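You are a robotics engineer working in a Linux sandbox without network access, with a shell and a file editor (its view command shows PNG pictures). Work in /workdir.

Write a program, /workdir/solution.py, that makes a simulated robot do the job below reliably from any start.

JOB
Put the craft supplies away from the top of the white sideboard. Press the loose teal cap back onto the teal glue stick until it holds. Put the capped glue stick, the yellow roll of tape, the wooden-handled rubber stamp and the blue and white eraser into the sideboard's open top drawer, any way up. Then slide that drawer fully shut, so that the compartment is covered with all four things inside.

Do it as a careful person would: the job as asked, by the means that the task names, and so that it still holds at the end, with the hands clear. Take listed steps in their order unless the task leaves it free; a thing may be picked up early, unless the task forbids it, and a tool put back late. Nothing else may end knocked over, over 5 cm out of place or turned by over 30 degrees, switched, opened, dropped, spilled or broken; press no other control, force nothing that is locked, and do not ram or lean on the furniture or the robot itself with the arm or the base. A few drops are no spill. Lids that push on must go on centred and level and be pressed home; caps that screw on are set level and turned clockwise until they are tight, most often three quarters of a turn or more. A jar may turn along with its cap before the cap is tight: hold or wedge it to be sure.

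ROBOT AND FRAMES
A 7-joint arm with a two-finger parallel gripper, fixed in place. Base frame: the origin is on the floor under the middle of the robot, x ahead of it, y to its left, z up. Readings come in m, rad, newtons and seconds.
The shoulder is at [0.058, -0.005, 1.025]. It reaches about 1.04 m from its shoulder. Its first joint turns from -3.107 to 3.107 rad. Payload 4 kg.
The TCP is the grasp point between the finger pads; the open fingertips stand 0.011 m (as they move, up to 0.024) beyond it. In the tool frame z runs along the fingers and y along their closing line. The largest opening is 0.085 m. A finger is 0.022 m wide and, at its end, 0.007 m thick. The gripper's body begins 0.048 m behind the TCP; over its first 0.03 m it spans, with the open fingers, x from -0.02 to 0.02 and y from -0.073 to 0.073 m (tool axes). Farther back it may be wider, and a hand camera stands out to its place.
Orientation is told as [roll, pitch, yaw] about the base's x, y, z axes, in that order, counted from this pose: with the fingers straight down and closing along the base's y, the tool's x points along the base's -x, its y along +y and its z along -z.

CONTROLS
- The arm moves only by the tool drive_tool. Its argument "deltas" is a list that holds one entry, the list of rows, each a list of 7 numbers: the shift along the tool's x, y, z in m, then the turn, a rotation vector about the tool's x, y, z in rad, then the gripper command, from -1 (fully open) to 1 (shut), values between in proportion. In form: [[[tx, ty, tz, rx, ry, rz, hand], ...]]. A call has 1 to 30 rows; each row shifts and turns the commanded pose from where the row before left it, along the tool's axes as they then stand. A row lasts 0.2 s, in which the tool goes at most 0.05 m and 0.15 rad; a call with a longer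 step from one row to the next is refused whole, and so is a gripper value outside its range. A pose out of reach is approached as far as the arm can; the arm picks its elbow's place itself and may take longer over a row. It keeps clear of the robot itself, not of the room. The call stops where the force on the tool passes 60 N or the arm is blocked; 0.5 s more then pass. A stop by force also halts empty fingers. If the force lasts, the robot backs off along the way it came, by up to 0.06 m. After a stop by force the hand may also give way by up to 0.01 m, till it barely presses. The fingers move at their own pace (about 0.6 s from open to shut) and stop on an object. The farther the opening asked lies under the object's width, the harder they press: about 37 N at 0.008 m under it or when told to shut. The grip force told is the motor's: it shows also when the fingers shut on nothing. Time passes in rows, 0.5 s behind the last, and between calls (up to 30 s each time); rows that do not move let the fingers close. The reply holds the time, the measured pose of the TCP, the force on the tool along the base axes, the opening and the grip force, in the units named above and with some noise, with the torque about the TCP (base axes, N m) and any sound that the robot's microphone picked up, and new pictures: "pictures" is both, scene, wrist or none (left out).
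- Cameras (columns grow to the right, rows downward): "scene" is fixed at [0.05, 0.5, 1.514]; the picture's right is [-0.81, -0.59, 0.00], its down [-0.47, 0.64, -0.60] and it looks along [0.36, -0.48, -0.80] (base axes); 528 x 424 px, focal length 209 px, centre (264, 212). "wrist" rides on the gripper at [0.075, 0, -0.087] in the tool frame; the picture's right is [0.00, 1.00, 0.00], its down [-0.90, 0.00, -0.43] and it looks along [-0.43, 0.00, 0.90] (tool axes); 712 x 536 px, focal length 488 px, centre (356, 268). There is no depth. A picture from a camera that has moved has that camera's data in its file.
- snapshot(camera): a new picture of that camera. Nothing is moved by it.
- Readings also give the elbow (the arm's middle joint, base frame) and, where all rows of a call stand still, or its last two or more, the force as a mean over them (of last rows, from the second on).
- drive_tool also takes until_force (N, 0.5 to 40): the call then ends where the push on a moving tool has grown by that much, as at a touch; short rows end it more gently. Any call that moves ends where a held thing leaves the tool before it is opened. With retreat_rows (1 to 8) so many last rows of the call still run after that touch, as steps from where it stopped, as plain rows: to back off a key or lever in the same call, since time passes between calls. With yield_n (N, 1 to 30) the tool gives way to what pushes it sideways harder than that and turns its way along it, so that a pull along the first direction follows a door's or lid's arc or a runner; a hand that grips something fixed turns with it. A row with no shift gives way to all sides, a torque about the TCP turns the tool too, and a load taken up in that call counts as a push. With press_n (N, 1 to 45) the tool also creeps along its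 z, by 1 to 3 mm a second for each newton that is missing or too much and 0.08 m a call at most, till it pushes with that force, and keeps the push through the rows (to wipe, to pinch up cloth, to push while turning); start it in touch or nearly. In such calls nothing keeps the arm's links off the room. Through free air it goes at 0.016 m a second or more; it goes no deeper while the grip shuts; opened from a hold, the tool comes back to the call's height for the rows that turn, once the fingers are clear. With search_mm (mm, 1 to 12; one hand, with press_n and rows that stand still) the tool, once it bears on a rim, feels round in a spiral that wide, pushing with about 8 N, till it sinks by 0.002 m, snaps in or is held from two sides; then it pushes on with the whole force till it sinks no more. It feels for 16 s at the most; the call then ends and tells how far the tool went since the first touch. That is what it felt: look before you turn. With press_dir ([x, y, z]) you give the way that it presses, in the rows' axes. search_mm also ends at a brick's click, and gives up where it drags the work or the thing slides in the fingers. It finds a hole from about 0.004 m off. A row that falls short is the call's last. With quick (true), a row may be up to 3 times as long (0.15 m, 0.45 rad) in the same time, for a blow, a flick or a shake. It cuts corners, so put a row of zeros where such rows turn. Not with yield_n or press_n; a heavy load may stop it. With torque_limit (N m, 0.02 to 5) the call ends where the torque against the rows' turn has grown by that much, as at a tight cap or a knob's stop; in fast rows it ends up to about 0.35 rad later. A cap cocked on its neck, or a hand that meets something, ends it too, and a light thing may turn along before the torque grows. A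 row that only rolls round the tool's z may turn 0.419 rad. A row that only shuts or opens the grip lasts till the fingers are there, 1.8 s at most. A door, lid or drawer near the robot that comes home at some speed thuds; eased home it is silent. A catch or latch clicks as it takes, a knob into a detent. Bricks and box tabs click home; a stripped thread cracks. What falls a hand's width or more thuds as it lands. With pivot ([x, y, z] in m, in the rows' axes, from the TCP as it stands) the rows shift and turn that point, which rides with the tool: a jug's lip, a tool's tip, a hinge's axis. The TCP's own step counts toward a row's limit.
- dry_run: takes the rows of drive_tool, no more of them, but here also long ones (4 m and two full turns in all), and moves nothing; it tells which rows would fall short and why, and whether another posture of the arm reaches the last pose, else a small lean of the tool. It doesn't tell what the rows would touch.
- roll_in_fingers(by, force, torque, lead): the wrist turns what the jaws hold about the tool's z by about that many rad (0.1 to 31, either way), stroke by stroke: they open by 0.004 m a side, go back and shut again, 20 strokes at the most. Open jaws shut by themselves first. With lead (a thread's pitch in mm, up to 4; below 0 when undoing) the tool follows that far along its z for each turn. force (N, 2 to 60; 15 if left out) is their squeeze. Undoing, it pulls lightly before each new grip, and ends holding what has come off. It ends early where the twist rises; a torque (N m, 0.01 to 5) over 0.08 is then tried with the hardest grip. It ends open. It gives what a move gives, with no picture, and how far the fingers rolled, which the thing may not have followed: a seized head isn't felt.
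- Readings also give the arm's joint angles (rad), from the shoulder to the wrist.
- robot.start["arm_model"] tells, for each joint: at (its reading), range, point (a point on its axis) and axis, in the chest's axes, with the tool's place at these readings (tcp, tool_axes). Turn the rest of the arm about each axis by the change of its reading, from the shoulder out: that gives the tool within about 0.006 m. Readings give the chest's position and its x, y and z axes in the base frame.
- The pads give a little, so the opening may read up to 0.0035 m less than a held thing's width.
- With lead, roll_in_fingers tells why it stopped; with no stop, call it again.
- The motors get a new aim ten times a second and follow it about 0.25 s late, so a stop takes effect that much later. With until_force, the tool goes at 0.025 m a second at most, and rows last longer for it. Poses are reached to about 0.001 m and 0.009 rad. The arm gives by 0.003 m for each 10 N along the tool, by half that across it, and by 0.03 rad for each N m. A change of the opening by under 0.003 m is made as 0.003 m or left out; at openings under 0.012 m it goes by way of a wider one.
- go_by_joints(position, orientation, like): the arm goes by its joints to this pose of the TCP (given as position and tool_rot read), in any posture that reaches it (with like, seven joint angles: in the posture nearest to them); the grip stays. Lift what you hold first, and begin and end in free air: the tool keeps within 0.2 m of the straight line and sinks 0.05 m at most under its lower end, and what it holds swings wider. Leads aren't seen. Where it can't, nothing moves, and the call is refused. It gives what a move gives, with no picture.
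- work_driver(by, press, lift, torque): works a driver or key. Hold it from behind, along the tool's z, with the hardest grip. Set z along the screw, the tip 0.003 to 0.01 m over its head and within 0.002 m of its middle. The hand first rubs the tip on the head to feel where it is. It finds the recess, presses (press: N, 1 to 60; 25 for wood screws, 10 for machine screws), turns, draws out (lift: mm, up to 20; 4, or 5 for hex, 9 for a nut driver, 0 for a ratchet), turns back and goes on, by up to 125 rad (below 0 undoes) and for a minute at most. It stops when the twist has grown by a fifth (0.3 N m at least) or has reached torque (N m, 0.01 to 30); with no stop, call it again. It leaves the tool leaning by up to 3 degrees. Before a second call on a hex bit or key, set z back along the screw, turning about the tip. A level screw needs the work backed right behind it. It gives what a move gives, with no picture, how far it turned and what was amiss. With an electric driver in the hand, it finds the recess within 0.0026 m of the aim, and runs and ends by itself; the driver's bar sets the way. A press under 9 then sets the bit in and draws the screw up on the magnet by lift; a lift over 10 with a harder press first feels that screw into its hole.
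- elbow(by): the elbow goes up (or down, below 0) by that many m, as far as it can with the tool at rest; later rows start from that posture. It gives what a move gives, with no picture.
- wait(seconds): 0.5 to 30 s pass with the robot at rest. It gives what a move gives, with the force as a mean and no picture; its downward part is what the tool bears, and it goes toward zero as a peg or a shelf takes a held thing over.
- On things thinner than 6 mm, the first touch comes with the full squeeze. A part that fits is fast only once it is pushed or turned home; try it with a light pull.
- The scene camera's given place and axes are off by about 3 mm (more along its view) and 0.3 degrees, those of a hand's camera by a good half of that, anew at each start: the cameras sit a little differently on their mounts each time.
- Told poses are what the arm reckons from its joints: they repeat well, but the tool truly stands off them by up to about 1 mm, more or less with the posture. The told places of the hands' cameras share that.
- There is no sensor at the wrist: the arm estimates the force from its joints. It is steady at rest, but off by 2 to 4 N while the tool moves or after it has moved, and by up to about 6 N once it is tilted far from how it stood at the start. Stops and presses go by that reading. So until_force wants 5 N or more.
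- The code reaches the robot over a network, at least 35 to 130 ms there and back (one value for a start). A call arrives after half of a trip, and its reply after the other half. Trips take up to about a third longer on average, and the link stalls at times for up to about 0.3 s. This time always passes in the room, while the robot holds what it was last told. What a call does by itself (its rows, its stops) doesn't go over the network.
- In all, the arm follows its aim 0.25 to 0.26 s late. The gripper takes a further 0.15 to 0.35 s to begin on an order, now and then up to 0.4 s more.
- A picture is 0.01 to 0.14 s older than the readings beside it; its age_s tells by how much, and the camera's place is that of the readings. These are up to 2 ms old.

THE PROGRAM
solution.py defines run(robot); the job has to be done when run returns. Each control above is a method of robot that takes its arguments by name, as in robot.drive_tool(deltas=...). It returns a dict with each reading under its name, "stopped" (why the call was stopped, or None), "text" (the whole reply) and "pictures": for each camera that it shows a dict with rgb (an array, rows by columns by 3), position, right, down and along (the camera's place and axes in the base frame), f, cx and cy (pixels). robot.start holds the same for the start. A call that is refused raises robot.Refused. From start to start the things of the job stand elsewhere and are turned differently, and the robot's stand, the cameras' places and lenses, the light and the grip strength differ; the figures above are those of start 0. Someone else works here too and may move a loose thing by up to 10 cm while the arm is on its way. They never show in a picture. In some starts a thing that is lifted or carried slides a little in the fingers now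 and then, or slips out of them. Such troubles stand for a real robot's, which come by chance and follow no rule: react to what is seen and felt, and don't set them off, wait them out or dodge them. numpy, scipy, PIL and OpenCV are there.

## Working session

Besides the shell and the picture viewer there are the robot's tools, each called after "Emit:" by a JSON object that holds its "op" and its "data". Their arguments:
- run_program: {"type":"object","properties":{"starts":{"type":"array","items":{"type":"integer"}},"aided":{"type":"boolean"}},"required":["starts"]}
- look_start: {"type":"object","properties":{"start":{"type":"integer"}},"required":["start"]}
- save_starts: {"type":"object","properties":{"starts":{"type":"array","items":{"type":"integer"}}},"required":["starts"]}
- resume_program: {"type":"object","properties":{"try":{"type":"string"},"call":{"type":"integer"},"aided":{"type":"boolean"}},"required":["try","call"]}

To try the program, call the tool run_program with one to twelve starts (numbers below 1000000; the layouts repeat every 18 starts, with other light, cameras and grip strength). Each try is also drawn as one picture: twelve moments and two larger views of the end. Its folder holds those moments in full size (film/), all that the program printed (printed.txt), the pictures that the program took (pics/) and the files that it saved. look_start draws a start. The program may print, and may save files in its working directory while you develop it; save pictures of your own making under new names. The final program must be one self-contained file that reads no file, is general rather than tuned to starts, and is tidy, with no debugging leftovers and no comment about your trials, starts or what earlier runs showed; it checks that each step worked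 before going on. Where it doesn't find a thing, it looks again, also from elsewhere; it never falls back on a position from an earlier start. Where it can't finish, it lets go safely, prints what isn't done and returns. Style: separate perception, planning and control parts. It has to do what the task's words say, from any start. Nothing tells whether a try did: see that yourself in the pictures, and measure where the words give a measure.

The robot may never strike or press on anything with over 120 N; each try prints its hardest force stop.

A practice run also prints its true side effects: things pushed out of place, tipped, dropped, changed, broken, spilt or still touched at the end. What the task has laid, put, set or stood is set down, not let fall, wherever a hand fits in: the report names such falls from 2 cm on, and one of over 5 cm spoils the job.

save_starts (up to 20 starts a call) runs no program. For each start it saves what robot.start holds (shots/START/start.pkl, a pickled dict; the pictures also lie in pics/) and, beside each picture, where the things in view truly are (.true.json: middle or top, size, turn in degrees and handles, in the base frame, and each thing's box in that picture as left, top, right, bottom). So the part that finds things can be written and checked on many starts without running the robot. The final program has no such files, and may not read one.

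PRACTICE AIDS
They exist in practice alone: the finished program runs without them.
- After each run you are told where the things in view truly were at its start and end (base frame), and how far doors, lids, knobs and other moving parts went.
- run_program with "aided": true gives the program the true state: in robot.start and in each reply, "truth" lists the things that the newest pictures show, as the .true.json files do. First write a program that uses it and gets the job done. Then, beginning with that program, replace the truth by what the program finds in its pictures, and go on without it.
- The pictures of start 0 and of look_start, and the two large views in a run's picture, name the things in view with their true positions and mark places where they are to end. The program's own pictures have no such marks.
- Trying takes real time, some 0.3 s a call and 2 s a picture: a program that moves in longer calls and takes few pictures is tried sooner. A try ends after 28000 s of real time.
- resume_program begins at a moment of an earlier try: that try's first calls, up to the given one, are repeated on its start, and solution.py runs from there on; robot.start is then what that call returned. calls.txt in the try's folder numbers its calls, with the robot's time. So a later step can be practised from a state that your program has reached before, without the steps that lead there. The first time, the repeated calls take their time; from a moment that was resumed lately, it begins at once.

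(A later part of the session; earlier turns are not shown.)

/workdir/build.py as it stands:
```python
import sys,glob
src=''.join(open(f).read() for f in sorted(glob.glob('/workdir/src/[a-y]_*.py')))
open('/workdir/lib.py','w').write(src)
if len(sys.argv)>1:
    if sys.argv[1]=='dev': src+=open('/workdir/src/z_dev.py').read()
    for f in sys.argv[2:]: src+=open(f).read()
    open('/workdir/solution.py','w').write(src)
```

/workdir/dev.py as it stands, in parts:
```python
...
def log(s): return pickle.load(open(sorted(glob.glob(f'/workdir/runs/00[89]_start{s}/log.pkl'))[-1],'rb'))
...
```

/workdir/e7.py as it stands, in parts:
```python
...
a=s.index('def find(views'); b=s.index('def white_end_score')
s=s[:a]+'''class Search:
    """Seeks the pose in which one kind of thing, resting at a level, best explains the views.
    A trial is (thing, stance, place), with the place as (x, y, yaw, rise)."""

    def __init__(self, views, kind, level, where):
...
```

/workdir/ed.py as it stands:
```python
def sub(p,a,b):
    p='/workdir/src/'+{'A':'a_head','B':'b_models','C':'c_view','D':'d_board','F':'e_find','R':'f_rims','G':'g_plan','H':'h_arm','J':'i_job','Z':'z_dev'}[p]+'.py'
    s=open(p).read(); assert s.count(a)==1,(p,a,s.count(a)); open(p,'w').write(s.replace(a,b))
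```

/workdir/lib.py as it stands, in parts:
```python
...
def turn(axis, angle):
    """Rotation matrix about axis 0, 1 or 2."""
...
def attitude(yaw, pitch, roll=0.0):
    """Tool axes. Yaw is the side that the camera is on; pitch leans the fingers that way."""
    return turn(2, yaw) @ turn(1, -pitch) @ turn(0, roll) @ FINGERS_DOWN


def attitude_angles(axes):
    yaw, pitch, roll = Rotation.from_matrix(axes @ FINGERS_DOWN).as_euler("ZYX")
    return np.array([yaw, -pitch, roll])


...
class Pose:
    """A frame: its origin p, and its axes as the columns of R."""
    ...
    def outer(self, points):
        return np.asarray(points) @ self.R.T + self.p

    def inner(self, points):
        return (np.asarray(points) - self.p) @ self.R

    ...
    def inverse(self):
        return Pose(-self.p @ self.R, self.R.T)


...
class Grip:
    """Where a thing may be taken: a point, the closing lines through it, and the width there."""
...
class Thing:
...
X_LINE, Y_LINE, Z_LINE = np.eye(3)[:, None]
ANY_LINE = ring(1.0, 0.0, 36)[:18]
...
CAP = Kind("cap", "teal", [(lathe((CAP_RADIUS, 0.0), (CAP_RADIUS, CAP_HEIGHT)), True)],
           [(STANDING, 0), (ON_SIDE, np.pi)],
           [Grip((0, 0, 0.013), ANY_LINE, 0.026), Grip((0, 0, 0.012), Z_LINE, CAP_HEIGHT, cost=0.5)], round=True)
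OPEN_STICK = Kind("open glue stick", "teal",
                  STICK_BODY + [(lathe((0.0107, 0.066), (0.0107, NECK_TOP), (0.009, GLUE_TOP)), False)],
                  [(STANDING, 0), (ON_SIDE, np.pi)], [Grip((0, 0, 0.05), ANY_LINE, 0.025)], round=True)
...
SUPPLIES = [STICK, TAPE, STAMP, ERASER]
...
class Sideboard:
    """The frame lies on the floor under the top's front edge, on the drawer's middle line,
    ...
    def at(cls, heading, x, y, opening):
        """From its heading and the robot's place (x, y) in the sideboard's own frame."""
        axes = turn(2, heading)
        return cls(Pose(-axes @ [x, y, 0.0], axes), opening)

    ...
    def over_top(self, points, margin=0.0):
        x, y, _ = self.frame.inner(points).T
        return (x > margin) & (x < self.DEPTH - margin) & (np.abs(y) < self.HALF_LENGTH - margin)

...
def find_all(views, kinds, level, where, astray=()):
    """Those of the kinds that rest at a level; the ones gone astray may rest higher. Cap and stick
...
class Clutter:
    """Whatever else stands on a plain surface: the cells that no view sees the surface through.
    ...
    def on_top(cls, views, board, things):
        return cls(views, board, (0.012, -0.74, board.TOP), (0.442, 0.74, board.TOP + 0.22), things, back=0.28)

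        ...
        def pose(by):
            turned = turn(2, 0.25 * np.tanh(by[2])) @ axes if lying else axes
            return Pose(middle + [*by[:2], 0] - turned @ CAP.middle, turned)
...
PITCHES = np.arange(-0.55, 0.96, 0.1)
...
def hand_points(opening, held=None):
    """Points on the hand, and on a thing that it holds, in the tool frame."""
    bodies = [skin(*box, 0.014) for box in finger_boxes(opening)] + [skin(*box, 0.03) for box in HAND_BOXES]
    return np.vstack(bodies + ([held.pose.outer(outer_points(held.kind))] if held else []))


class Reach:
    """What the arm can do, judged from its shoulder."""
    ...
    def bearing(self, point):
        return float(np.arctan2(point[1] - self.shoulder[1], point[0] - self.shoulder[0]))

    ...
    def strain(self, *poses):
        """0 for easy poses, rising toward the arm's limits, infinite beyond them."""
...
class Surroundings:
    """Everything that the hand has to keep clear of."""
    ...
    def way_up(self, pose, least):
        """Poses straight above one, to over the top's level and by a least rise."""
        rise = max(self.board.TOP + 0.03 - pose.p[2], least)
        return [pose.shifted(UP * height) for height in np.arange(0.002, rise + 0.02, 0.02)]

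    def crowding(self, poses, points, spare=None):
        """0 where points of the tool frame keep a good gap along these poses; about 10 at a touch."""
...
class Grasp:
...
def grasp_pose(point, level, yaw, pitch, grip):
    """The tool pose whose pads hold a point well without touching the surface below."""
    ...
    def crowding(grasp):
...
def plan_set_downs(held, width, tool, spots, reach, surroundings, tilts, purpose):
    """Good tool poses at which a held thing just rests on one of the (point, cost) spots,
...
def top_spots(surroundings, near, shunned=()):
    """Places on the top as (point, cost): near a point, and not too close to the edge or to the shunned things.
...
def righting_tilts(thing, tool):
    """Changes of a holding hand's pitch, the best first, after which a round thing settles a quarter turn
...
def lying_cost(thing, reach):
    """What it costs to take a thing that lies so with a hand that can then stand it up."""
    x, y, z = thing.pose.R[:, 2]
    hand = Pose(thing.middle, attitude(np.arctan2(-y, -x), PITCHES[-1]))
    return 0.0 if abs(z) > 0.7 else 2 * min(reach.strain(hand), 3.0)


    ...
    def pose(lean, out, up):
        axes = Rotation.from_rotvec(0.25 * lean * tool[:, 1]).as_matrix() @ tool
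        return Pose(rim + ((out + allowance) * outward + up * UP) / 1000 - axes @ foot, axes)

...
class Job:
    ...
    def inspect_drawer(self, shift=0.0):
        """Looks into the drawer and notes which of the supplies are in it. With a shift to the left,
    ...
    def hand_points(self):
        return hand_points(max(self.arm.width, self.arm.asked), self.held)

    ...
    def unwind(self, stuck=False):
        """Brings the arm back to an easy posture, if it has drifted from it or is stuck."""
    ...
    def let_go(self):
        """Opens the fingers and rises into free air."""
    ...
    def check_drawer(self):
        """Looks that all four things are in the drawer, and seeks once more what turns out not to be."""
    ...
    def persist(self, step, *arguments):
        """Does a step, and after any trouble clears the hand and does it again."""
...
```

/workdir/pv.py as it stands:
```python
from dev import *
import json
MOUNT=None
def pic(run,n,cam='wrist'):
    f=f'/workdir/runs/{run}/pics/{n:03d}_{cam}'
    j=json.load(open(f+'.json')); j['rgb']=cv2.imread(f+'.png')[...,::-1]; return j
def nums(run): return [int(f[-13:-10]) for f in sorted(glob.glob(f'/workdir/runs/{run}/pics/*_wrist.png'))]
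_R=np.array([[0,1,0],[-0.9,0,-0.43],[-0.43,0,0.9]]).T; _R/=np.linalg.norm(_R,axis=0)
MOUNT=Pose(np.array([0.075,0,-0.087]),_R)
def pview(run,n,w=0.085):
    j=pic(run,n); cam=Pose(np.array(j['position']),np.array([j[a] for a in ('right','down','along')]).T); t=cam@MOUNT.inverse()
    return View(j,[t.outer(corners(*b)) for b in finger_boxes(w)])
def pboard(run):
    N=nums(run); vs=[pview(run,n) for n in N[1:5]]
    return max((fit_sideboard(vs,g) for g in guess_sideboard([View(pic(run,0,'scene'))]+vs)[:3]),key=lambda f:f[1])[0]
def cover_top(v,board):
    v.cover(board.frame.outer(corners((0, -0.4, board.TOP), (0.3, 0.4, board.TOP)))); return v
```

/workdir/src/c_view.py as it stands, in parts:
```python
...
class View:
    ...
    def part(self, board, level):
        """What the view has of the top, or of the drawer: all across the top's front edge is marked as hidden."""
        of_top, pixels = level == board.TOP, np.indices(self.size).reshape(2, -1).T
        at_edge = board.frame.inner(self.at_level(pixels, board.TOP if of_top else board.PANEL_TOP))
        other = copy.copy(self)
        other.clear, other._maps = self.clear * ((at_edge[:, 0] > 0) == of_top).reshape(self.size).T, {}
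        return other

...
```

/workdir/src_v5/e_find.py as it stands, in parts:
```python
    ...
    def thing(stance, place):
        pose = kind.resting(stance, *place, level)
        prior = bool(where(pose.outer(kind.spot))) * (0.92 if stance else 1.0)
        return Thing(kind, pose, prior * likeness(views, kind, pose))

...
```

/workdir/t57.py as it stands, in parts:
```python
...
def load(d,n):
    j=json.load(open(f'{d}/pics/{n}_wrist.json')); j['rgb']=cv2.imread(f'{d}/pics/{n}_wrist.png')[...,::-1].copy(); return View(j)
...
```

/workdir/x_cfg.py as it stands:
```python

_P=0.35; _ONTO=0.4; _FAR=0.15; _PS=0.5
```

```bash
cd /workdir && cat > t60.py <<'E'
from pv import *
import pickle
L=pickle.load(open('runs/056_start10/log.pkl','rb'))
st=L[0][1]
reach=Reach(np.add(st["chest position"], st["arm_model"]["point"][1]))
print(reach.shoulder)
board=Sideboard.at(1.571,-0.641,0.13,0.279)
run='056_start10'
N=nums(run); vs=[pview(run,n) for n in N[1:5]]
found=find_all([v.part(board,board.TOP) for v in vs],[CAP,OPEN_STICK]+SUPPLIES[1:],board.TOP,lambda p: board.over_top(p,-.01))
print([(t.kind.name,np.round(board.frame.inner(t.middle),3)) for t in found])
cl=Clutter.on_top(vs,board,found)
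S=Surroundings(board,[cl],[t for t in found if t.kind is not CAP])
pickle.dump((reach,S),open('s10.pkl','wb'))
cap=Thing(CAP,Pose(np.array([-0.0198,0.8037,0.824]),turn(0,np.pi)))
for pitch in (0.55,0.75,0.95):
    tool=grasp_pose(cap.pose.outer((0,0,0.013)),0.8,2.27,pitch,CAP.grips[0])
    held=Thing(CAP,tool.inverse()@cap.pose)
    tilts=righting_tilts(cap,tool); print(pitch,np.round(tilts,2))
    inh=lambda pose:Thing(CAP,pose@held.pose)
    spots=top_spots(S,tool.p)
    P=plan_set_downs(held,0.026,tool,spots,reach,S,tilts,lambda pose: lying_cost(inh(pose),reach))
    for p in P: print('  ',np.round(board.frame.inner(p.p),2),np.round(attitude_angles(p.R),2),round(reach.strain(p),2),round(lying_cost(inh(p),reach),2),round(S.crowding(S.way_up(p,.06),hand_points(.046,held)),2),round(reach.strain(S.way_up(p,.06)[-1]),2))
E
python t60.py
```

```text
[ 0.0641 -0.0034  1.0247]
[('cap', array([0.092, 0.041, 0.812])), ('open glue stick', array([0.194, 0.059, 0.842])), ('tape', array([0.027, 0.063, 0.808])), ('stamp', array([ 0.119, -0.155,  0.839])), ('eraser', array([ 0.043, -0.112,  0.806]))]
0.55 [-1.11]
   [0.09 0.08 0.83] [-0.52 -0.56  0.  ] 1.12 6.0 0.0 1.12
   [0.09 0.11 0.83] [-0.52 -0.56  0.  ] 1.16 6.0 0.0 1.16
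   [0.09 0.14 0.83] [-0.52 -0.56  0.  ] 1.2 6.0 0.0 1.2
   [0.09 0.17 0.83] [-0.52 -0.56  0.  ] 1.25 6.0 0.0 1.25
   [0.09 0.02 0.83] [-0.52 -0.56  0.  ] 1.03 6.0 0.0 1.28
   [0.07 0.11 0.83] [-0.26 -0.56 -0.  ] 0.9 6.0 0.0 0.96
0.75 [-1.22 -1.11]
   [0.09 0.11 0.83] [-0.52 -0.47  0.  ] 1.16 6.0 0.0 1.16
   [0.09 0.08 0.83] [-0.52 -0.47  0.  ] 1.12 6.0 0.0 1.18
   [0.09 0.14 0.83] [-0.52 -0.47  0.  ] 1.2 6.0 0.0 1.2
   [0.09 0.17 0.83] [-0.52 -0.47  0.  ] 1.25 6.0 0.0 1.25
   [0.07 0.14 0.83] [-0.26 -0.47  0.  ] 0.94 6.0 0.0 1.06
   [0.07 0.17 0.83] [-0.26 -0.47  0.  ] 0.98 6.0 0.0 1.0
0.95 [-1.46 -1.34 -1.22 -1.11]
   [0.09 0.08 0.83] [-0.52 -0.51  0.  ] 1.12 6.0 0.0 1.12
   [0.09 0.11 0.83] [-0.52 -0.51  0.  ] 1.16 6.0 0.0 1.16
   [0.04 0.01 0.83] [ 2.88 -0.16  0.  ] 1.37 1.23 0.0 1.95
   [0.09 0.14 0.83] [-0.52 -0.51  0.  ] 1.2 6.0 0.0 1.2
   [0.09 0.17 0.83] [-0.52 -0.51  0.  ] 1.25 6.0 0.0 1.25
   [0.07 0.14 0.83] [-0.26 -0.51 -0.  ] 0.93 6.0 0.0 0.93
```

```bash
cd /workdir && python - <<'E'
from ed import sub
sub('G','''def lying_cost(thing, reach):
    """What it costs to take a thing that lies so with a hand that can then stand it up."""
    x, y, z = thing.pose.R[:, 2]
    hand = Pose(thing.middle, attitude(np.arctan2(-y, -x), PITCHES[-1]))
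    return 0.0 if abs(z) > 0.7 else 2 * min(reach.strain(hand), 3.0)
''','''def lying_cost(thing, reach):
    """What it costs to take a thing that rests so with a hand that can then stand it up."""
    x, y, z = thing.pose.R[:, 2]
    if z < -0.7:
        return 6 + 2 * min(reach.strain(Pose(thing.middle, attitude(reach.bearing(thing.middle), 0.0))), 3.0)
    hand = Pose(thing.middle, attitude(np.arctan2(-y, -x), PITCHES[-1]))
    return 0.0 if z > 0.7 else 2 * min(reach.strain(hand), 3.0)
''')
E
python build.py; grep -n "note DROP stamp" runs/056_start17/trace.txt; awk '/note DROP stamp/{f=1} f' runs/056_start17/trace.txt | grep -vE "fit_rims|^=find None|^>locate|^>choose_grasp|^>refresh|^=can_do True|^>unwind|^>lower|^=plan_set|^=stand_up" | sed -E 's/ q\[[^]]*\]//' | cut -c1-190 | sed -n 1,12p; grep -nE "^!take|choose_grasp <" runs/056_start17/trace.txt | tail -30 | cut -c1-170
```

```text
77:note DROP stamp  [0.0777, -0.2677, 0.9004]
note DROP stamp  [0.0777, -0.2677, 0.9004]
  #19 4 t49.7 p[0.0018, -0.7055, 0.9234] w0.0398 F[1.84, -1.91, 0.84]   g0.1 
  #20 4 t51.6 p[0.0018, -0.7055, 0.9234] w0.0 F[1.85, -1.92, 0.94]   g18.0 
!set_down Trouble the stamp slipped out of the fingers
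!pick Trouble the stamp slipped out of the fingers
!cap_stick Trouble the stamp slipped out of the fingers
>let_go _
  #21 5 t53.5 p[0.0018, -0.7055, 0.9234] w0.0199 F[1.86, -1.91, 0.94]   g0.0 
  #22 6 t55.3 p[0.0011, -0.7057, 0.9638] w0.0199 F[1.1, 0.4, -0.7]   g0.0 
  #23 4 t56.6 p[0.0016, -0.7059, 0.9935] w0.0199 F[1.0, -2.05, -0.88]   g0.1 
>sidestep _
>cap_stick _
474:=choose_grasp <grasp <[0.2288, -0.5194, 0.6032] [-2.33, 0.05, 0.0]> 0.025 0.051 cr0.0>
488:=choose_grasp <grasp <[0.229, -0.5204, 0.6032] [-2.34, 0.05, 0.0]> 0.025 0.051 cr0.0>
537:=choose_grasp <grasp <[0.2759, -0.7716, 0.8278] [-0.87, 0.45, 0.0]> 0.041 0.067 cr0.0>
547:=choose_grasp <grasp <[0.2752, -0.7716, 0.8278] [-0.87, 0.45, 0.0]> 0.041 0.067 cr0.0>
604:=choose_grasp <grasp <[0.0733, -0.7913, 0.8429] [-2.44, 0.85, 0.0]> 0.041 0.067 cr1.5>
613:=choose_grasp <grasp <[0.0737, -0.7912, 0.8429] [-2.44, 0.85, 0.0]> 0.041 0.067 cr1.4>
659:=choose_grasp <grasp <[-0.0172, -0.8157, 0.8286] [-2.21, 0.45, 0.0]> 0.032 0.058 cr11.5>
667:=choose_grasp <grasp <[-0.0168, -0.8163, 0.8286] [-2.21, 0.45, 0.0]> 0.032 0.058 cr11.5>
674:!take Trouble the fingers did not close on the stamp as they should
720:=choose_grasp <grasp <[-0.015, -0.8141, 0.8266] [-2.2, 0.85, 0.0]> 0.032 0.058 cr13.2>
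730:=choose_grasp <grasp <[-0.0152, -0.8142, 0.8266] [-2.2, 0.85, 0.0]> 0.032 0.058 cr13.3>
737:!take Trouble the fingers did not close on the stamp as they should
787:=choose_grasp <grasp <[-0.0177, -0.8181, 0.8286] [-2.2, 0.45, 0.0]> 0.032 0.058 cr11.5>
797:=choose_grasp <grasp <[-0.0174, -0.8187, 0.8286] [-2.2, 0.45, 0.0]> 0.032 0.058 cr11.5>
804:!take Trouble the fingers did not close on the stamp as they should
853:=choose_grasp <grasp <[-0.0152, -0.8166, 0.8266] [-2.21, 0.85, -0.0]> 0.032 0.058 cr13.0>
863:=choose_grasp <grasp <[-0.0157, -0.817, 0.8266] [-2.21, 0.85, -0.0]> 0.032 0.058 cr13.1>
870:!take Trouble the fingers did not close on the stamp as they should
919:=choose_grasp <grasp <[-0.0176, -0.8208, 0.8286] [-2.2, 0.45, 0.0]> 0.032 0.058 cr11.4>
929:=choose_grasp <grasp <[-0.0176, -0.8215, 0.8286] [-2.2, 0.45, 0.0]> 0.032 0.058 cr11.4>
936:!take Trouble the fingers did not close on the stamp as they should
984:=choose_grasp <grasp <[-0.016, -0.8203, 0.8266] [-2.21, 0.85, -0.0]> 0.032 0.058 cr12.8>
994:=choose_grasp <grasp <[-0.0164, -0.82, 0.8266] [-2.21, 0.85, -0.0]> 0.032 0.058 cr12.9>
1001:!take Trouble the fingers did not close on the stamp as they should
1050:=choose_grasp <grasp <[-0.0167, -0.8229, 0.8266] [-2.21, 0.85, 0.0]> 0.032 0.058 cr12.7>
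1060:=choose_grasp <grasp <[-0.0166, -0.8228, 0.8266] [-2.21, 0.85, 0.0]> 0.032 0.058 cr12.7>
1067:!take Trouble the fingers did not close on the stamp as they should
1117:=choose_grasp <grasp <[-0.0175, -0.8256, 0.8266] [-2.2, 0.85, 0.0]> 0.032 0.058 cr12.7>
1127:=choose_grasp <grasp <[-0.0177, -0.8255, 0.8266] [-2.2, 0.85, 0.0]> 0.032 0.058 cr12.8>
1134:!take Trouble the fingers did not close on the stamp as they should
```

```bash
cd /workdir && sed -n 645,690p runs/056_start17/trace.txt | sed -E 's/ q\[[^]]*\]//' | cut -c1-200; cat lastn.py; python - <<'E'
import pickle,numpy as np
L=pickle.load(open('runs/056_start17/log.pkl','rb'))
for i,(n,r) in enumerate(L):
    for t in r.get('truth',[]):
        if t['name']=='rubber stamp' and i>len(L)-45 and i<len(L)-30: print(i,n,{k:v for k,v in t.items() if k not in('box','name')})
E
```

```text
>locate _ stamp
=locate <stamp [-0.0084, -0.8037, 0.8234] up-0.32 L0.75>
=plan_grasps [<grasp <[-0.0172, -0.8157, 0.8286] [-2.21, 0.45, 0.0]> 0.032 0.058 cr11.5> <grasp <[-0.0163, -0.8145, 0.8285] [-2.21, 0.55, 0.0]> 0.032 0.058 cr12.7> ..]
=neighbour_in_way None
>take _ stamp _
>locate _ stamp
=locate <stamp [-0.0084, -0.8037, 0.8234] up-0.32 L0.75>
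>sidestep _
=can_do True
  #217 elbow t525.0 p[0.0039, -0.6692, 0.9697] w0.0846 F[0.9, -2.1, 1.0] by=0.25   g0.0 
  TEXT out of reach, approached as far as the arm can: row 1
>choose_grasp _ <stamp [-0.0084, -0.8037, 0.8234] up-0.32 L0.75> _
=plan_grasps [<grasp <[-0.0172, -0.8157, 0.8286] [-2.21, 0.45, 0.0]> 0.032 0.058 cr11.5> <grasp <[-0.0163, -0.8145, 0.8285] [-2.21, 0.55, 0.0]> 0.032 0.058 cr12.7> ..]
=can_do True
=choose_grasp <grasp <[-0.0172, -0.8157, 0.8286] [-2.21, 0.45, 0.0]> 0.032 0.058 cr11.5>
  #219 9 t528.0 p[-0.0048, -0.7998, 0.9338] w0.0581 F[0.59, 0.38, 0.66]   g0.0 PIC64
>refresh _ _ stamp
=find <stamp [-0.008, -0.8044, 0.8234] up-0.32 L0.85>
=refresh <stamp [-0.008, -0.8044, 0.8234] up-0.32 L0.75>
>choose_grasp _ <stamp [-0.008, -0.8044, 0.8234] up-0.32 L0.75> _
=plan_grasps [<grasp <[-0.0168, -0.8163, 0.8286] [-2.21, 0.45, 0.0]> 0.032 0.058 cr11.5> <grasp <[-0.016, -0.8152, 0.8285] [-2.21, 0.55, 0.0]> 0.032 0.058 cr12.7> ..]
=can_do True
=choose_grasp <grasp <[-0.0168, -0.8163, 0.8286] [-2.21, 0.45, 0.0]> 0.032 0.058 cr11.5>
  #221 5 t529.9 p[-0.0048, -0.8005, 0.9334] w0.0581 F[1.06, 0.25, 0.48]   g0.1 
  #222 11 t532.6 p[-0.0113, -0.8085, 0.88] w0.0581 F[-0.2, -0.2, 1.9] until_force=8   g0.0 
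  #223 1 t533.4 p[-0.0108, -0.8084, 0.8809] w0.0581 F[-0.19, -0.17, 1.97]   g0.1 PIC65
=match [0.9191 0.9998]
  #224 11 t536.1 p[-0.0169, -0.8158, 0.8286] w0.0581 F[0.5, -1.3, 2.0] until_force=8   g0.0 
  #225 5 t538.1 p[-0.0166, -0.8158, 0.828] w0.0398 F[0.55, -1.54, 1.98]   g18.8 
!take Trouble the fingers did not close on the stamp as they should
!pick Trouble the fingers did not close on the stamp as they should
!stow Trouble the fingers did not close on the stamp as they should
>let_go _
  #226 5 t540.0 p[-0.0166, -0.8158, 0.828] w0.0601 F[0.54, -1.73, 2.02]   g0.0 
  #227 6 t541.8 p[-0.0164, -0.8159, 0.8679] w0.0601 F[-1.3, -2.2, -0.4]   g0.0 
  #228 4 t543.1 p[-0.0167, -0.7821, 0.9099] w0.0601 F[0.28, 1.36, -1.03]   g0.0 
>sidestep _
=can_do True
>stow _ stamp
>locate _ stamp
>sidestep _
=can_do True
>survey _ 0
  #231 11 t546.6 p[-0.03, -0.6425, 1.0947] w0.0846 F[-1.84, 0.19, 2.39]   g0.1 PIC66
  #232 10 t549.1 p[0.1811, -0.6427, 1.0942] w0.0846 F[1.62, -2.3, 2.26]   g0.0 PIC67
  #233 10 t551.7 p[0.3944, -0.6449, 1.0944] w0.0846 F[3.33, -0.75, 0.37]   g0.2 PIC68
import glob,cv2,json,sys,numpy as np
ims=[]; n=int(sys.argv[2])
for f in sorted(glob.glob(f'runs/{sys.argv[1]}/pics/*_wrist.png'))[-n:]:
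    im=cv2.imread(f).astype(np.float32); im=np.clip(im*235/np.percentile(im,97),0,255).astype(np.uint8)
    im=cv2.resize(im,None,fx=.5,fy=.5,interpolation=cv2.INTER_AREA); j=json.load(open(f[:-3]+'json'))
    cv2.putText(im,f[-13:-10]+' '+str(np.round(j['position'],2)),(4,18),0,.5,(0,0,255),1); ims.append(im)
cv2.imwrite('v/a.png',np.vstack([np.hstack(ims[i:i+4]) for i in range(0,n,4)]))
101 307 {'centre': [-0.01, -0.811, 0.822], 'size': [0.062, 0.032, 0.078], 'yaw': -127.0, 'tilt': 108, 'foot_top_z': [0.781, 0.864], 'handles': [[-0.023, -0.828, 0.815]]}
102 308 {'centre': [-0.01, -0.811, 0.822], 'size': [0.062, 0.032, 0.078], 'yaw': -127.0, 'tilt': 108, 'foot_top_z': [0.781, 0.864], 'handles': [[-0.023, -0.828, 0.815]]}
103 309 {'centre': [-0.01, -0.811, 0.822], 'size': [0.062, 0.032, 0.078], 'yaw': -127.0, 'tilt': 108, 'foot_top_z': [0.781, 0.864], 'handles': [[-0.023, -0.828, 0.815]]}
104 310 {'centre': [-0.01, -0.811, 0.822], 'size': [0.062, 0.032, 0.078], 'yaw': -127.0, 'tilt': 108, 'foot_top_z': [0.781, 0.864], 'handles': [[-0.023, -0.828, 0.815]]}
105 311 {'centre': [-0.01, -0.811, 0.822], 'size': [0.062, 0.032, 0.078], 'yaw': -127.0, 'tilt': 108, 'foot_top_z': [0.781, 0.864], 'handles': [[-0.023, -0.828, 0.815]]}
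106 312 {'centre': [-0.01, -0.811, 0.822], 'size': [0.062, 0.032, 0.078], 'yaw': -127.0, 'tilt': 108, 'foot_top_z': [0.781, 0.864], 'handles': [[-0.023, -0.828, 0.815]]}
107 313 {'centre': [-0.01, -0.811, 0.822], 'size': [0.062, 0.032, 0.078], 'yaw': -127.0, 'tilt': 108, 'foot_top_z': [0.781, 0.864], 'handles': [[-0.023, -0.828, 0.815]]}
108 314 {'centre': [-0.01, -0.811, 0.822], 'size': [0.062, 0.032, 0.078], 'yaw': -127.0, 'tilt': 108, 'foot_top_z': [0.781, 0.864], 'handles': [[-0.023, -0.828, 0.815]]}
109 315 {'centre': [-0.01, -0.811, 0.822], 'size': [0.062, 0.032, 0.078], 'yaw': -127.0, 'tilt': 108, 'foot_top_z': [0.781, 0.864], 'handles': [[-0.023, -0.828, 0.815]]}
110 318 {'centre': [-0.01, -0.811, 0.822], 'size': [0.062, 0.032, 0.078], 'yaw': -127.0, 'tilt': 108, 'foot_top_z': [0.781, 0.864], 'handles': [[-0.023, -0.828, 0.815]]}
111 322 {'centre': [-0.01, -0.811, 0.822], 'size': [0.062, 0.032, 0.078], 'yaw': -127.0, 'tilt': 108, 'foot_top_z': [0.781, 0.864], 'handles': [[-0.023, -0.828, 0.815]]}
112 330 {'centre': [-0.01, -0.812, 0.822], 'size': [0.062, 0.032, 0.078], 'yaw': -127.0, 'tilt': 108, 'foot_top_z': [0.781, 0.864], 'handles': [[-0.023, -0.829, 0.815]]}
113 331 {'centre': [-0.01, -0.812, 0.822], 'size': [0.062, 0.032, 0.078], 'yaw': -127.0, 'tilt': 108, 'foot_top_z': [0.781, 0.864], 'handles': [[-0.023, -0.829, 0.815]]}
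114 332 {'centre': [-0.01, -0.812, 0.822], 'size': [0.062, 0.032, 0.078], 'yaw': -127.0, 'tilt': 108, 'foot_top_z': [0.781, 0.864], 'handles': [[-0.023, -0.829, 0.815]]}
```

```bash
cd /workdir && python - <<'E'
import pickle,numpy as np,cv2
L=pickle.load(open('runs/056_start17/log.pkl','rb'))
ims=[]
for i in (62,63,64,65):
    im=L[i][1]['pictures']['wrist']['rgb'][...,::-1].astype(np.float32); im=np.clip(im*235/np.percentile(im,97),0,255).astype(np.uint8); ims.append(im)
cv2.imwrite('v/a.png',np.vstack([np.hstack(ims[:2]),np.hstack(ims[2:])]))
for t in L[65][1]['truth']: print({k:v for k,v in t.items() if k not in('box',)})
E
grep -E "w0.03[5-9]|w0.04" runs/056_start17/trace.txt | tail -12 | cut -c1-90
```

```text
{'name': 'glue stick', 'centre': [0.303, -0.509, 0.588], 'size': [0.025, 0.025, 0.084], 'yaw': -167.0, 'tilt': 90, 'foot_top_z': [0.572, 0.604]}
{'name': 'washi tape roll', 'centre': [0.12, -0.561, 0.583], 'size': [0.042, 0.04, 0.015], 'yaw': -112.0, 'tilt': 0, 'foot_top_z': [0.575, 0.59]}
{'name': 'rubber stamp', 'centre': [-0.009, -0.806, 0.822], 'size': [0.062, 0.032, 0.078], 'yaw': -127.0, 'tilt': 108, 'foot_top_z': [0.781, 0.864], 'handles': [[-0.021, -0.823, 0.816]]}
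{'name': 'eraser', 'centre': [0.074, -0.794, 0.806], 'size': [0.062, 0.022, 0.012], 'yaw': 139.0, 'tilt': 0, 'foot_top_z': [0.8, 0.812]}
{'name': 'top sideboard drawer', 'centre': [0.27, -0.518, 0.628], 'handles': [[0.27, -0.346, 0.66]], 'moves': 'slides', 'axis': [0.0, 1.0, 0.0], 'now': 0.28, 'shut_open': [0.0, 0.348]}
{'name': 'sponge', 'centre': [-0.11, -0.728, 0.816], 'corners': [[-0.061, -0.75, 0.803], [-0.071, -0.691, 0.803], [-0.159, -0.706, 0.817], [-0.149, -0.765, 0.803]], 'top_z': 0.832}
{'name': 'tall glass', 'centre': [0.02, -0.986, 0.875], 'size': [0.064, 0.062, 0.15], 'yaw': -90.0, 'tilt': 0, 'foot_top_z': [0.8, 0.95]}
{'name': 'Advent journal cover', 'centre': [-0.132, -0.938, 0.819], 'handles': [[-0.184, -0.938, 0.819]], 'moves': 'turns', 'axis': [0.0, 1.0, 0.0], 'pivot': [-0.076, -0.938, 0.819], 'now': -0.0, 'shut_open': [0.0, 175.0]}
{'name': 'Advent journal', 'centre': [-0.13, -0.938, 0.81], 'size': [0.111, 0.15, 0.02], 'yaw': 180.0, 'tilt': 0, 'foot_top_z': [0.8, 0.82]}
{'name': 'measuring jug', 'centre': [0.221, -0.968, 0.872], 'size': [0.173, 0.12, 0.145], 'yaw': -150.0, 'tilt': 0, 'foot_top_z': [0.8, 0.945], 'handles': [[0.152, -1.009, 0.88]]}
{'name': 'desk lamp plug', 'centre': [-0.11, -1.088, 0.93], 'size': [0.036, 0.04, 0.043], 'yaw': 180.0, 'tilt': 90, 'foot_top_z': [0.91, 0.95]}
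{'name': 'desk lamp', 'centre': [-0.37, -0.864, 1.028], 'size': [0.17, 0.374, 0.456], 'yaw': 180.0, 'tilt': 0, 'foot_top_z': [0.8, 1.256]}
{'name': 'kitchen scale', 'centre': [0.432, -0.798, 0.809], 'size': [0.17, 0.22, 0.018], 'yaw': 180.0, 'tilt': 0, 'foot_top_z': [0.8, 0.818]}
  #204 5 t488.6 p[0.0735, -0.7922, 0.8434] w0.0421 F[-1.52, 0.97, 3.06] q[-0.9, 1.3, 1.1, 
  #206 27 t498.9 p[0.1285, -0.5578, 0.6325] w0.0421 F[-0.32, 2.12, 1.48] q[-0.5, 1.7, 1.1,
  #207 9 t500.9 p[0.128, -0.5582, 0.607] w0.0421 F[-1.9, 1.6, 3.6] q[-0.6, 1.7, 1.1, 1.2, 
  #208 4 t502.0 p[0.1283, -0.5583, 0.607] w0.0421 F[-1.4, 1.0, 3.6] q[-0.6, 1.7, 1.1, 1.2,
  #225 5 t538.1 p[-0.0166, -0.8158, 0.828] w0.0398 F[0.55, -1.54, 1.98] q[-1.6, 1.2, 0.1, 
  #248 5 t598.0 p[-0.0156, -0.8157, 0.8315] w0.0386 F[-0.62, 0.37, 9.1] q[-1.1, 1.2, 0.9, 
  #274 5 t663.5 p[-0.0164, -0.8187, 0.8275] w0.0398 F[0.17, -0.97, 1.21] q[-1.5, 1.3, 0.5,
  #299 5 t727.5 p[-0.0154, -0.8178, 0.8308] w0.0386 F[-1.65, 5.06, 7.79] q[-1.2, 1.2, 0.8,
  #324 5 t791.7 p[-0.0167, -0.8215, 0.8289] w0.0382 F[-0.03, -1.09, 1.49] q[-1.5, 1.3, 0.5
  #348 5 t855.0 p[-0.0163, -0.8224, 0.8321] w0.0386 F[-0.14, 2.73, 7.54] q[-1.1, 1.2, 0.9,
  #373 5 t919.1 p[-0.0163, -0.824, 0.8309] w0.0386 F[-0.86, 0.6, 5.76] q[-1.1, 1.2, 0.8, 1
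  #398 5 t983.1 p[-0.018, -0.8272, 0.8312] w0.0386 F[-0.23, -0.44, 8.45] q[-1.2, 1.2, 0.8,
```

View /workdir/v/a.png

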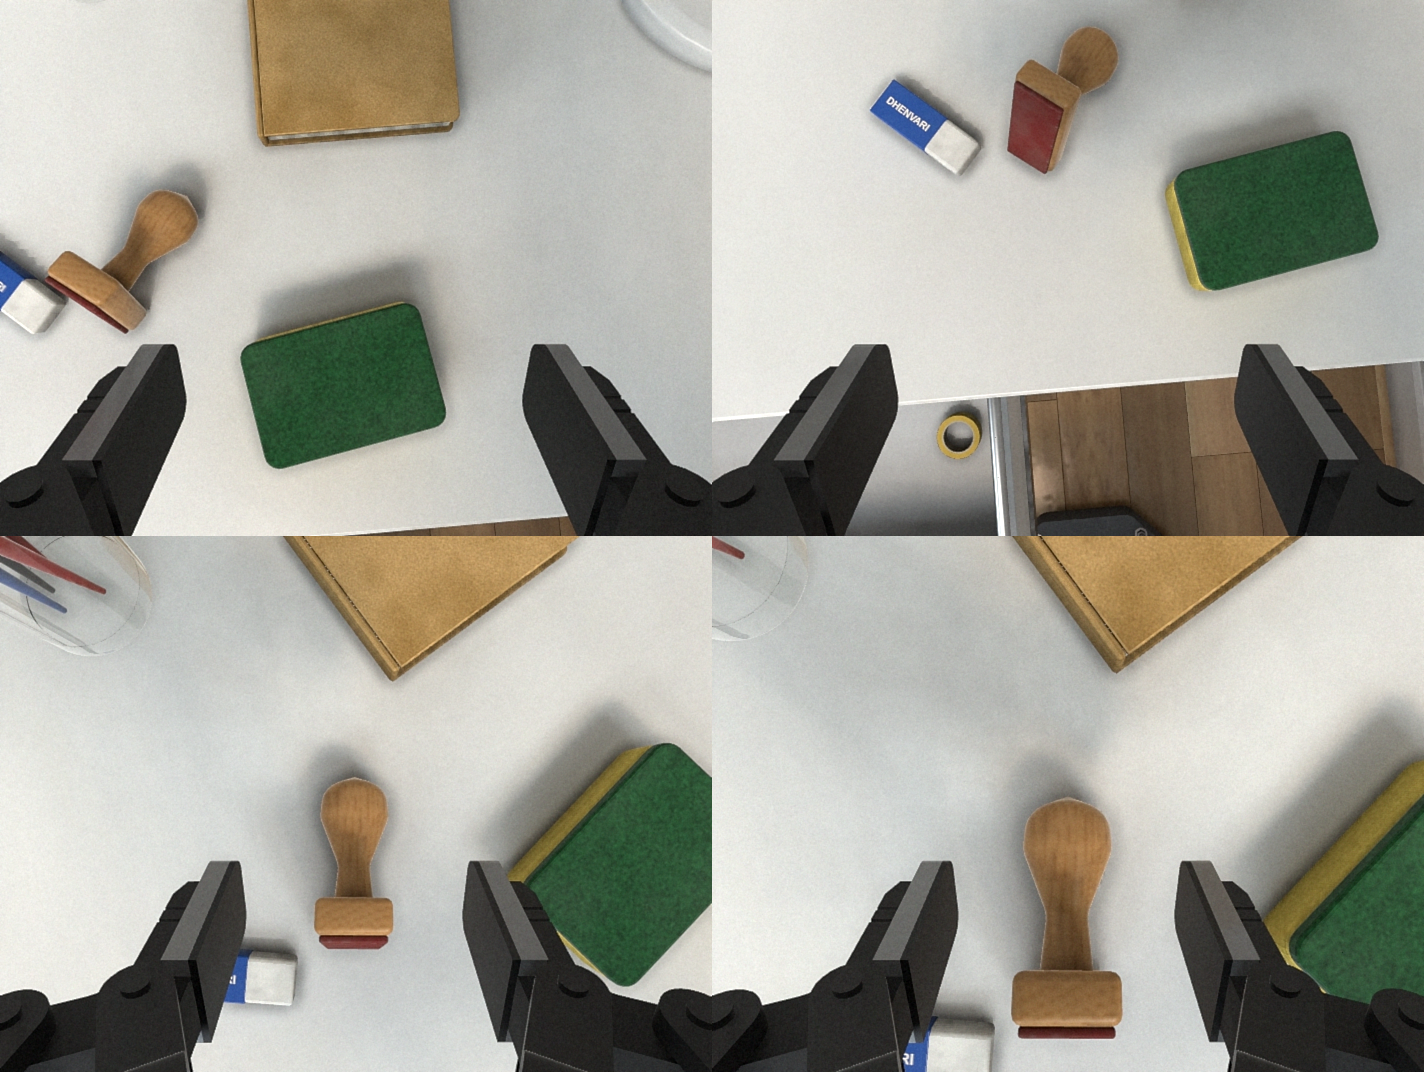

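```bash
cd /workdir && python - <<'E'
from ed import sub
sub('B','''             [Grip((0, 0, 0.061), ANY_LINE, 0.032, 0.02)])''','''             [Grip((0, 0, 0.061), ANY_LINE, 0.032, 0.02), Grip((-0.012, 0, 0.012), Y_LINE, 0.027, 0.016, 2.0)])''')
sub('J','''            except Trouble as trouble:
                if isinstance(trouble, Missing) or not tries_left:
                    raise
                print(f"Trying again: {trouble}.")
                if not self.held and self.arm.pose.p[2] < self.board.TOP + 0.2:
                    with contextlib.suppress(Trouble):
                        self.let_go()
                with contextlib.suppress(Trouble):
                    self.unwind(isinstance(trouble, Stopped))
''','''            except Missing:
                raise
            except Trouble as trouble:
                if not self.held and self.arm.pose.p[2] < self.board.TOP + 0.2:
                    with contextlib.suppress(Trouble):
                        self.let_go()
                with contextlib.suppress(Trouble):
                    self.unwind(isinstance(trouble, Stopped))
                if not tries_left:
                    raise
                print(f"Trying again: {trouble}.")
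''')
sub('J','''        self.inspect_drawer()
        for kind in SUPPLIES:
            if kind not in self.placed''','''        self.persist(self.inspect_drawer)
        for kind in SUPPLIES:
            if kind not in self.placed''')
sub('J','''                with contextlib.suppress(Missing):
                    self.persist(self.stow, kind)
            self.persist(self.check_drawer)
''','''                with contextlib.suppress(Trouble):      # it gets another turn once the others are away
                    self.persist(self.stow, kind)
            self.check_drawer()
''')
E
python build.py dev x_cfg.py x_rand.py && python -c "import solution" && echo ok
```

```text
ok
```

Emit:
{"op": "run_program", "data": {"starts": [10,17,28,35], "aided": true}}

```text
start 10: the program ran to its end; ended at 375 s after 213 calls; force stops 0; side effects: none; picture: runs/057_start10/film.png
truly, at the start (base frame, m): glue stick middle [0.071, 0.83, 0.842], turned -101.0 degrees; washi tape roll middle [0.067, 0.664, 0.807], turned 62.0 degrees; rubber stamp middle [0.284, 0.756, 0.839], turned 107.0 degrees; eraser middle [0.243, 0.679, 0.806], turned -40.0 degrees; top sideboard drawer middle [0.13, 0.518, 0.628], slid to 0.28 (shut 0.0, open 0.348)
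truly, at the end (base frame, m): glue stick middle [0.071, 0.83, 0.842], turned -101.0 degrees; washi tape roll middle [0.067, 0.664, 0.807], turned 62.0 degrees; rubber stamp middle [0.284, 0.756, 0.839], turned 107.0 degrees; eraser middle [0.243, 0.679, 0.806], turned -40.0 degrees; top sideboard drawer middle [0.13, 0.518, 0.628], slid to 0.28 (shut 0.0, open 0.348); glue stick cap middle [-0.017, 0.801, 0.813], turned -135.0 degrees; kitchen scale tare button middle [-0.146, 0.712, 0.819], slid to -0.0 (shut 0.0, open 0.002); measuring jug middle [0.009, 0.968, 0.872], turned 30.0 degrees; kitchen scale middle [-0.201, 0.798, 0.809], turned 0.0 degrees; water mister middle [-0.201, 1.008, 0.912], turned 0.0 degrees; tall glass middle [0.211, 0.986, 0.875], turned 90.0 degrees
truly, parts that move: top sideboard drawer slides from 0 (shut) to 348 (open) mm: 280 at the start, 280 to 280 on the way, 280 at the end; kitchen scale tare button slides from 0 (shut) to 2 (open) mm: -0 at the start, -0 to -0 on the way, -0 at the end; Advent journal cover turns from 0 (shut) to 175 (open) degrees: -0 at the start, -0 to -0 on the way, -0 at the end; middle sideboard drawer slides from 0 (shut) to 348 (open) mm: 0 at the start, 0 to 0 on the way, 0 at the end; book press platen slides from 0 (shut) to 56 (open) mm: 0 at the start, 0 to 0 on the way, 0 at the end
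DROP cap  [0.15 0.08 0.9 ]
Trying again: the cap slipped out of the fingers.
Trying again: there is no room to put the cap down.
Trying again: there is no room to put the cap down.
Trying again: there is no room to put the cap down.
Trying again: there is no room to put the cap down.
Trying again: there is no room to put the cap down.
Trying again: there is no room to put the cap down.
Giving up: there is no room to put the cap down.
Not done: the cap is not on the glue stick; the glue stick is not in the drawer; the tape is not in the drawer; the stamp is not in the drawer; the eraser is not in the drawer; the drawer is not shut.

start 17: the program ran to its end; ended at 483 s after 182 calls; force stops 0; side effects: none; picture: runs/057_start17/film.png
truly, at the start (base frame, m): glue stick middle [0.203, -0.696, 0.842], turned -122.0 degrees; washi tape roll middle [0.279, -0.775, 0.807], turned -92.0 degrees; top sideboard drawer inside top [0.27, -0.58, 0.576], turned 180.0 degrees; rubber stamp middle [0.099, -0.679, 0.839], turned 92.0 degrees; top sideboard drawer middle [0.27, -0.518, 0.628], slid to 0.28 (shut 0.0, open 0.348)
truly, at the end (base frame, m): glue stick middle [0.203, -0.696, 0.842], turned -122.0 degrees; washi tape roll middle [0.279, -0.775, 0.807], turned -92.0 degrees; top sideboard drawer inside top [0.27, -0.58, 0.576], turned 180.0 degrees; rubber stamp middle [0.0, -0.708, 0.839], turned 89.0 degrees; eraser middle [0.074, -0.794, 0.806], turned 139.0 degrees; top sideboard drawer middle [0.27, -0.518, 0.628], slid to 0.28 (shut 0.0, open 0.348)
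truly, parts that move: top sideboard drawer slides from 0 (shut) to 348 (open) mm: 280 at the start, 280 to 280 on the way, 280 at the end; kitchen scale tare button slides from 0 (shut) to 2 (open) mm: -0 at the start, -0 to -0 on the way, -0 at the end; book press crank turns from 0 (shut) to 2520 (open) degrees: 0.1 at the start, 0.1 to 0.1 on the way, 0.1 at the end; book press platen slides from 0 (shut) to 56 (open) mm: 0 at the start, 0 to 0 on the way, 0 at the end; Advent journal cover turns from 0 (shut) to 175 (open) degrees: -0 at the start, -0 to -0 on the way, -0 at the end
DROP cap  [ 0.04 -0.1   0.85]
Trying again: the cap slipped out of the fingers.
Trying again: the cap is out of reach.
Trying again: the cap is out of reach.
Trying again: the cap is out of reach.
Trying again: the cap is out of reach.
Trying again: the cap is out of reach.
Trying again: the cap is out of reach.
Giving up: the cap is out of reach.
Not done: the cap is not on the glue stick; the glue stick is not in the drawer; the tape is not in the drawer; the stamp is not in the drawer; the eraser is not in the drawer; the drawer is not shut.

start 28: the program ran to its end; ended at 442 s after 239 calls; force stops 0; side effects: none; picture: runs/057_start28/film.png
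truly, at the start (base frame, m): glue stick middle [0.071, 0.83, 0.842], turned -101.0 degrees; washi tape roll middle [0.067, 0.664, 0.807], turned 62.0 degrees; top sideboard drawer inside top [0.13, 0.58, 0.576], turned 0.0 degrees; rubber stamp middle [0.284, 0.756, 0.839], turned 107.0 degrees; eraser middle [0.243, 0.679, 0.806], turned -40.0 degrees; top sideboard drawer middle [0.13, 0.518, 0.628], slid to 0.28 (shut 0.0, open 0.348)
truly, at the end (base frame, m): glue stick middle [0.071, 0.83, 0.842], turned -101.0 degrees; washi tape roll middle [0.067, 0.664, 0.807], turned 62.0 degrees; rubber stamp middle [0.284, 0.756, 0.839], turned 107.0 degrees; eraser middle [0.243, 0.679, 0.806], turned -40.0 degrees; top sideboard drawer middle [0.13, 0.518, 0.628], slid to 0.28 (shut 0.0, open 0.348); glue stick cap middle [0.126, 0.738, 0.813], turned 0.0 degrees; measuring jug middle [0.009, 0.968, 0.872], turned 30.0 degrees; tall glass middle [0.211, 0.986, 0.875], turned 90.0 degrees; kitchen scale middle [-0.201, 0.798, 0.809], turned 0.0 degrees; sponge middle [0.51, 0.728, 0.816]
truly, parts that move: top sideboard drawer slides from 0 (shut) to 348 (open) mm: 280 at the start, 280 to 280 on the way, 280 at the end; kitchen scale tare button slides from 0 (shut) to 2 (open) mm: -0 at the start, -0 to -0 on the way, -0 at the end; Advent journal cover turns from 0 (shut) to 175 (open) degrees: -0 at the start, -0 to -0 on the way, -0 at the end; book press crank turns from 0 (shut) to 2520 (open) degrees: 0.1 at the start, 0.1 to 0.1 on the way, 0.1 at the end
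DROP cap  [0.14 0.04 0.86]
Trying again: the cap slipped out of the fingers.
Trying again: there is no room to put the cap down.
Trying again: there is no room to put the cap down.
Trying again: there is no room to put the cap down.
Trying again: there is no room to put the cap down.
Trying again: there is no room to put the cap down.
Trying again: there is no room to put the cap down.
Giving up: there is no room to put the cap down.
Not done: the cap is not on the glue stick; the glue stick is not in the drawer; the tape is not in the drawer; the stamp is not in the drawer; the eraser is not in the drawer; the drawer is not shut.

start 35: the program ran to its end; ended at 465 s after 250 calls; force stops 0; side effects: none; picture: runs/057_start35/film.png
truly, at the start (base frame, m): glue stick middle [0.203, -0.696, 0.842], turned -122.0 degrees; washi tape roll middle [0.279, -0.775, 0.807], turned -92.0 degrees; top sideboard drawer inside top [0.27, -0.58, 0.576], turned -180.0 degrees; rubber stamp middle [0.099, -0.679, 0.839], turned 92.0 degrees; top sideboard drawer middle [0.27, -0.518, 0.628], slid to 0.28 (shut 0.0, open 0.348)
truly, at the end (base frame, m): glue stick middle [0.203, -0.696, 0.842], turned -122.0 degrees; washi tape roll middle [0.279, -0.775, 0.807], turned -92.0 degrees; rubber stamp middle [0.001, -0.708, 0.839], turned 89.0 degrees; eraser middle [0.074, -0.794, 0.806], turned 139.0 degrees; top sideboard drawer middle [0.27, -0.518, 0.628], slid to 0.28 (shut 0.0, open 0.348); glue stick cap middle [0.181, -0.826, 0.813], turned 15.0 degrees; measuring jug middle [0.221, -0.968, 0.872], turned -150.0 degrees; tall glass middle [0.02, -0.986, 0.875], turned -90.0 degrees; kitchen scale middle [0.432, -0.798, 0.809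], turned -180.0 degrees; water mister middle [0.431, -1.008, 0.912], turned -180.0 degrees; sponge middle [-0.11, -0.728, 0.816]; Advent journal cover middle [-0.131, -0.938, 0.819], turned to -0.0 degrees (shut 0.0, open 175.0); Advent journal middle [-0.129, -0.938, 0.81], turned -180.0 degrees; desk lamp plug middle [-0.11, -1.088, 0.93], turned 180.0 degrees
truly, parts that move: top sideboard drawer slides from 0 (shut) to 348 (open) mm: 280 at the start, 280 to 280 on the way, 280 at the end; kitchen scale tare button slides from 0 (shut) to 2 (open) mm: -0 at the start, -0 to -0 on the way, -0 at the end; book press crank turns from 0 (shut) to 2520 (open) degrees: 0.1 at the start, 0.1 to 0.1 on the way, 0.1 at the end; book press platen slides from 0 (shut) to 56 (open) mm: 0 at the start, 0 to 0 on the way, 0 at the end; Advent journal cover turns from 0 (shut) to 175 (open) degrees: -0 at the start, -0 to -0 on the way, -0 at the end; right sideboard door turns from 0 (shut) to 108 (open) degrees: 0 at the start, 0 to 0 on the way, 0 at the end
DROP cap  [ 0.07 -0.12  0.86]
Trying again: the cap slipped out of the fingers.
Trying again: there is no room to put the cap down.
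Trying again: there is no room to put the cap down.
Trying again: there is no room to put the cap down.
Trying again: there is no room to put the cap down.
Trying again: there is no room to put the cap down.
Trying again: there is no room to put the cap down.
Giving up: there is no room to put the cap down.
Not done: the cap is not on the glue stick; the glue stick is not in the drawer; the tape is not in the drawer; the stamp is not in the drawer; the eraser is not in the drawer; the drawer is not shut.
```

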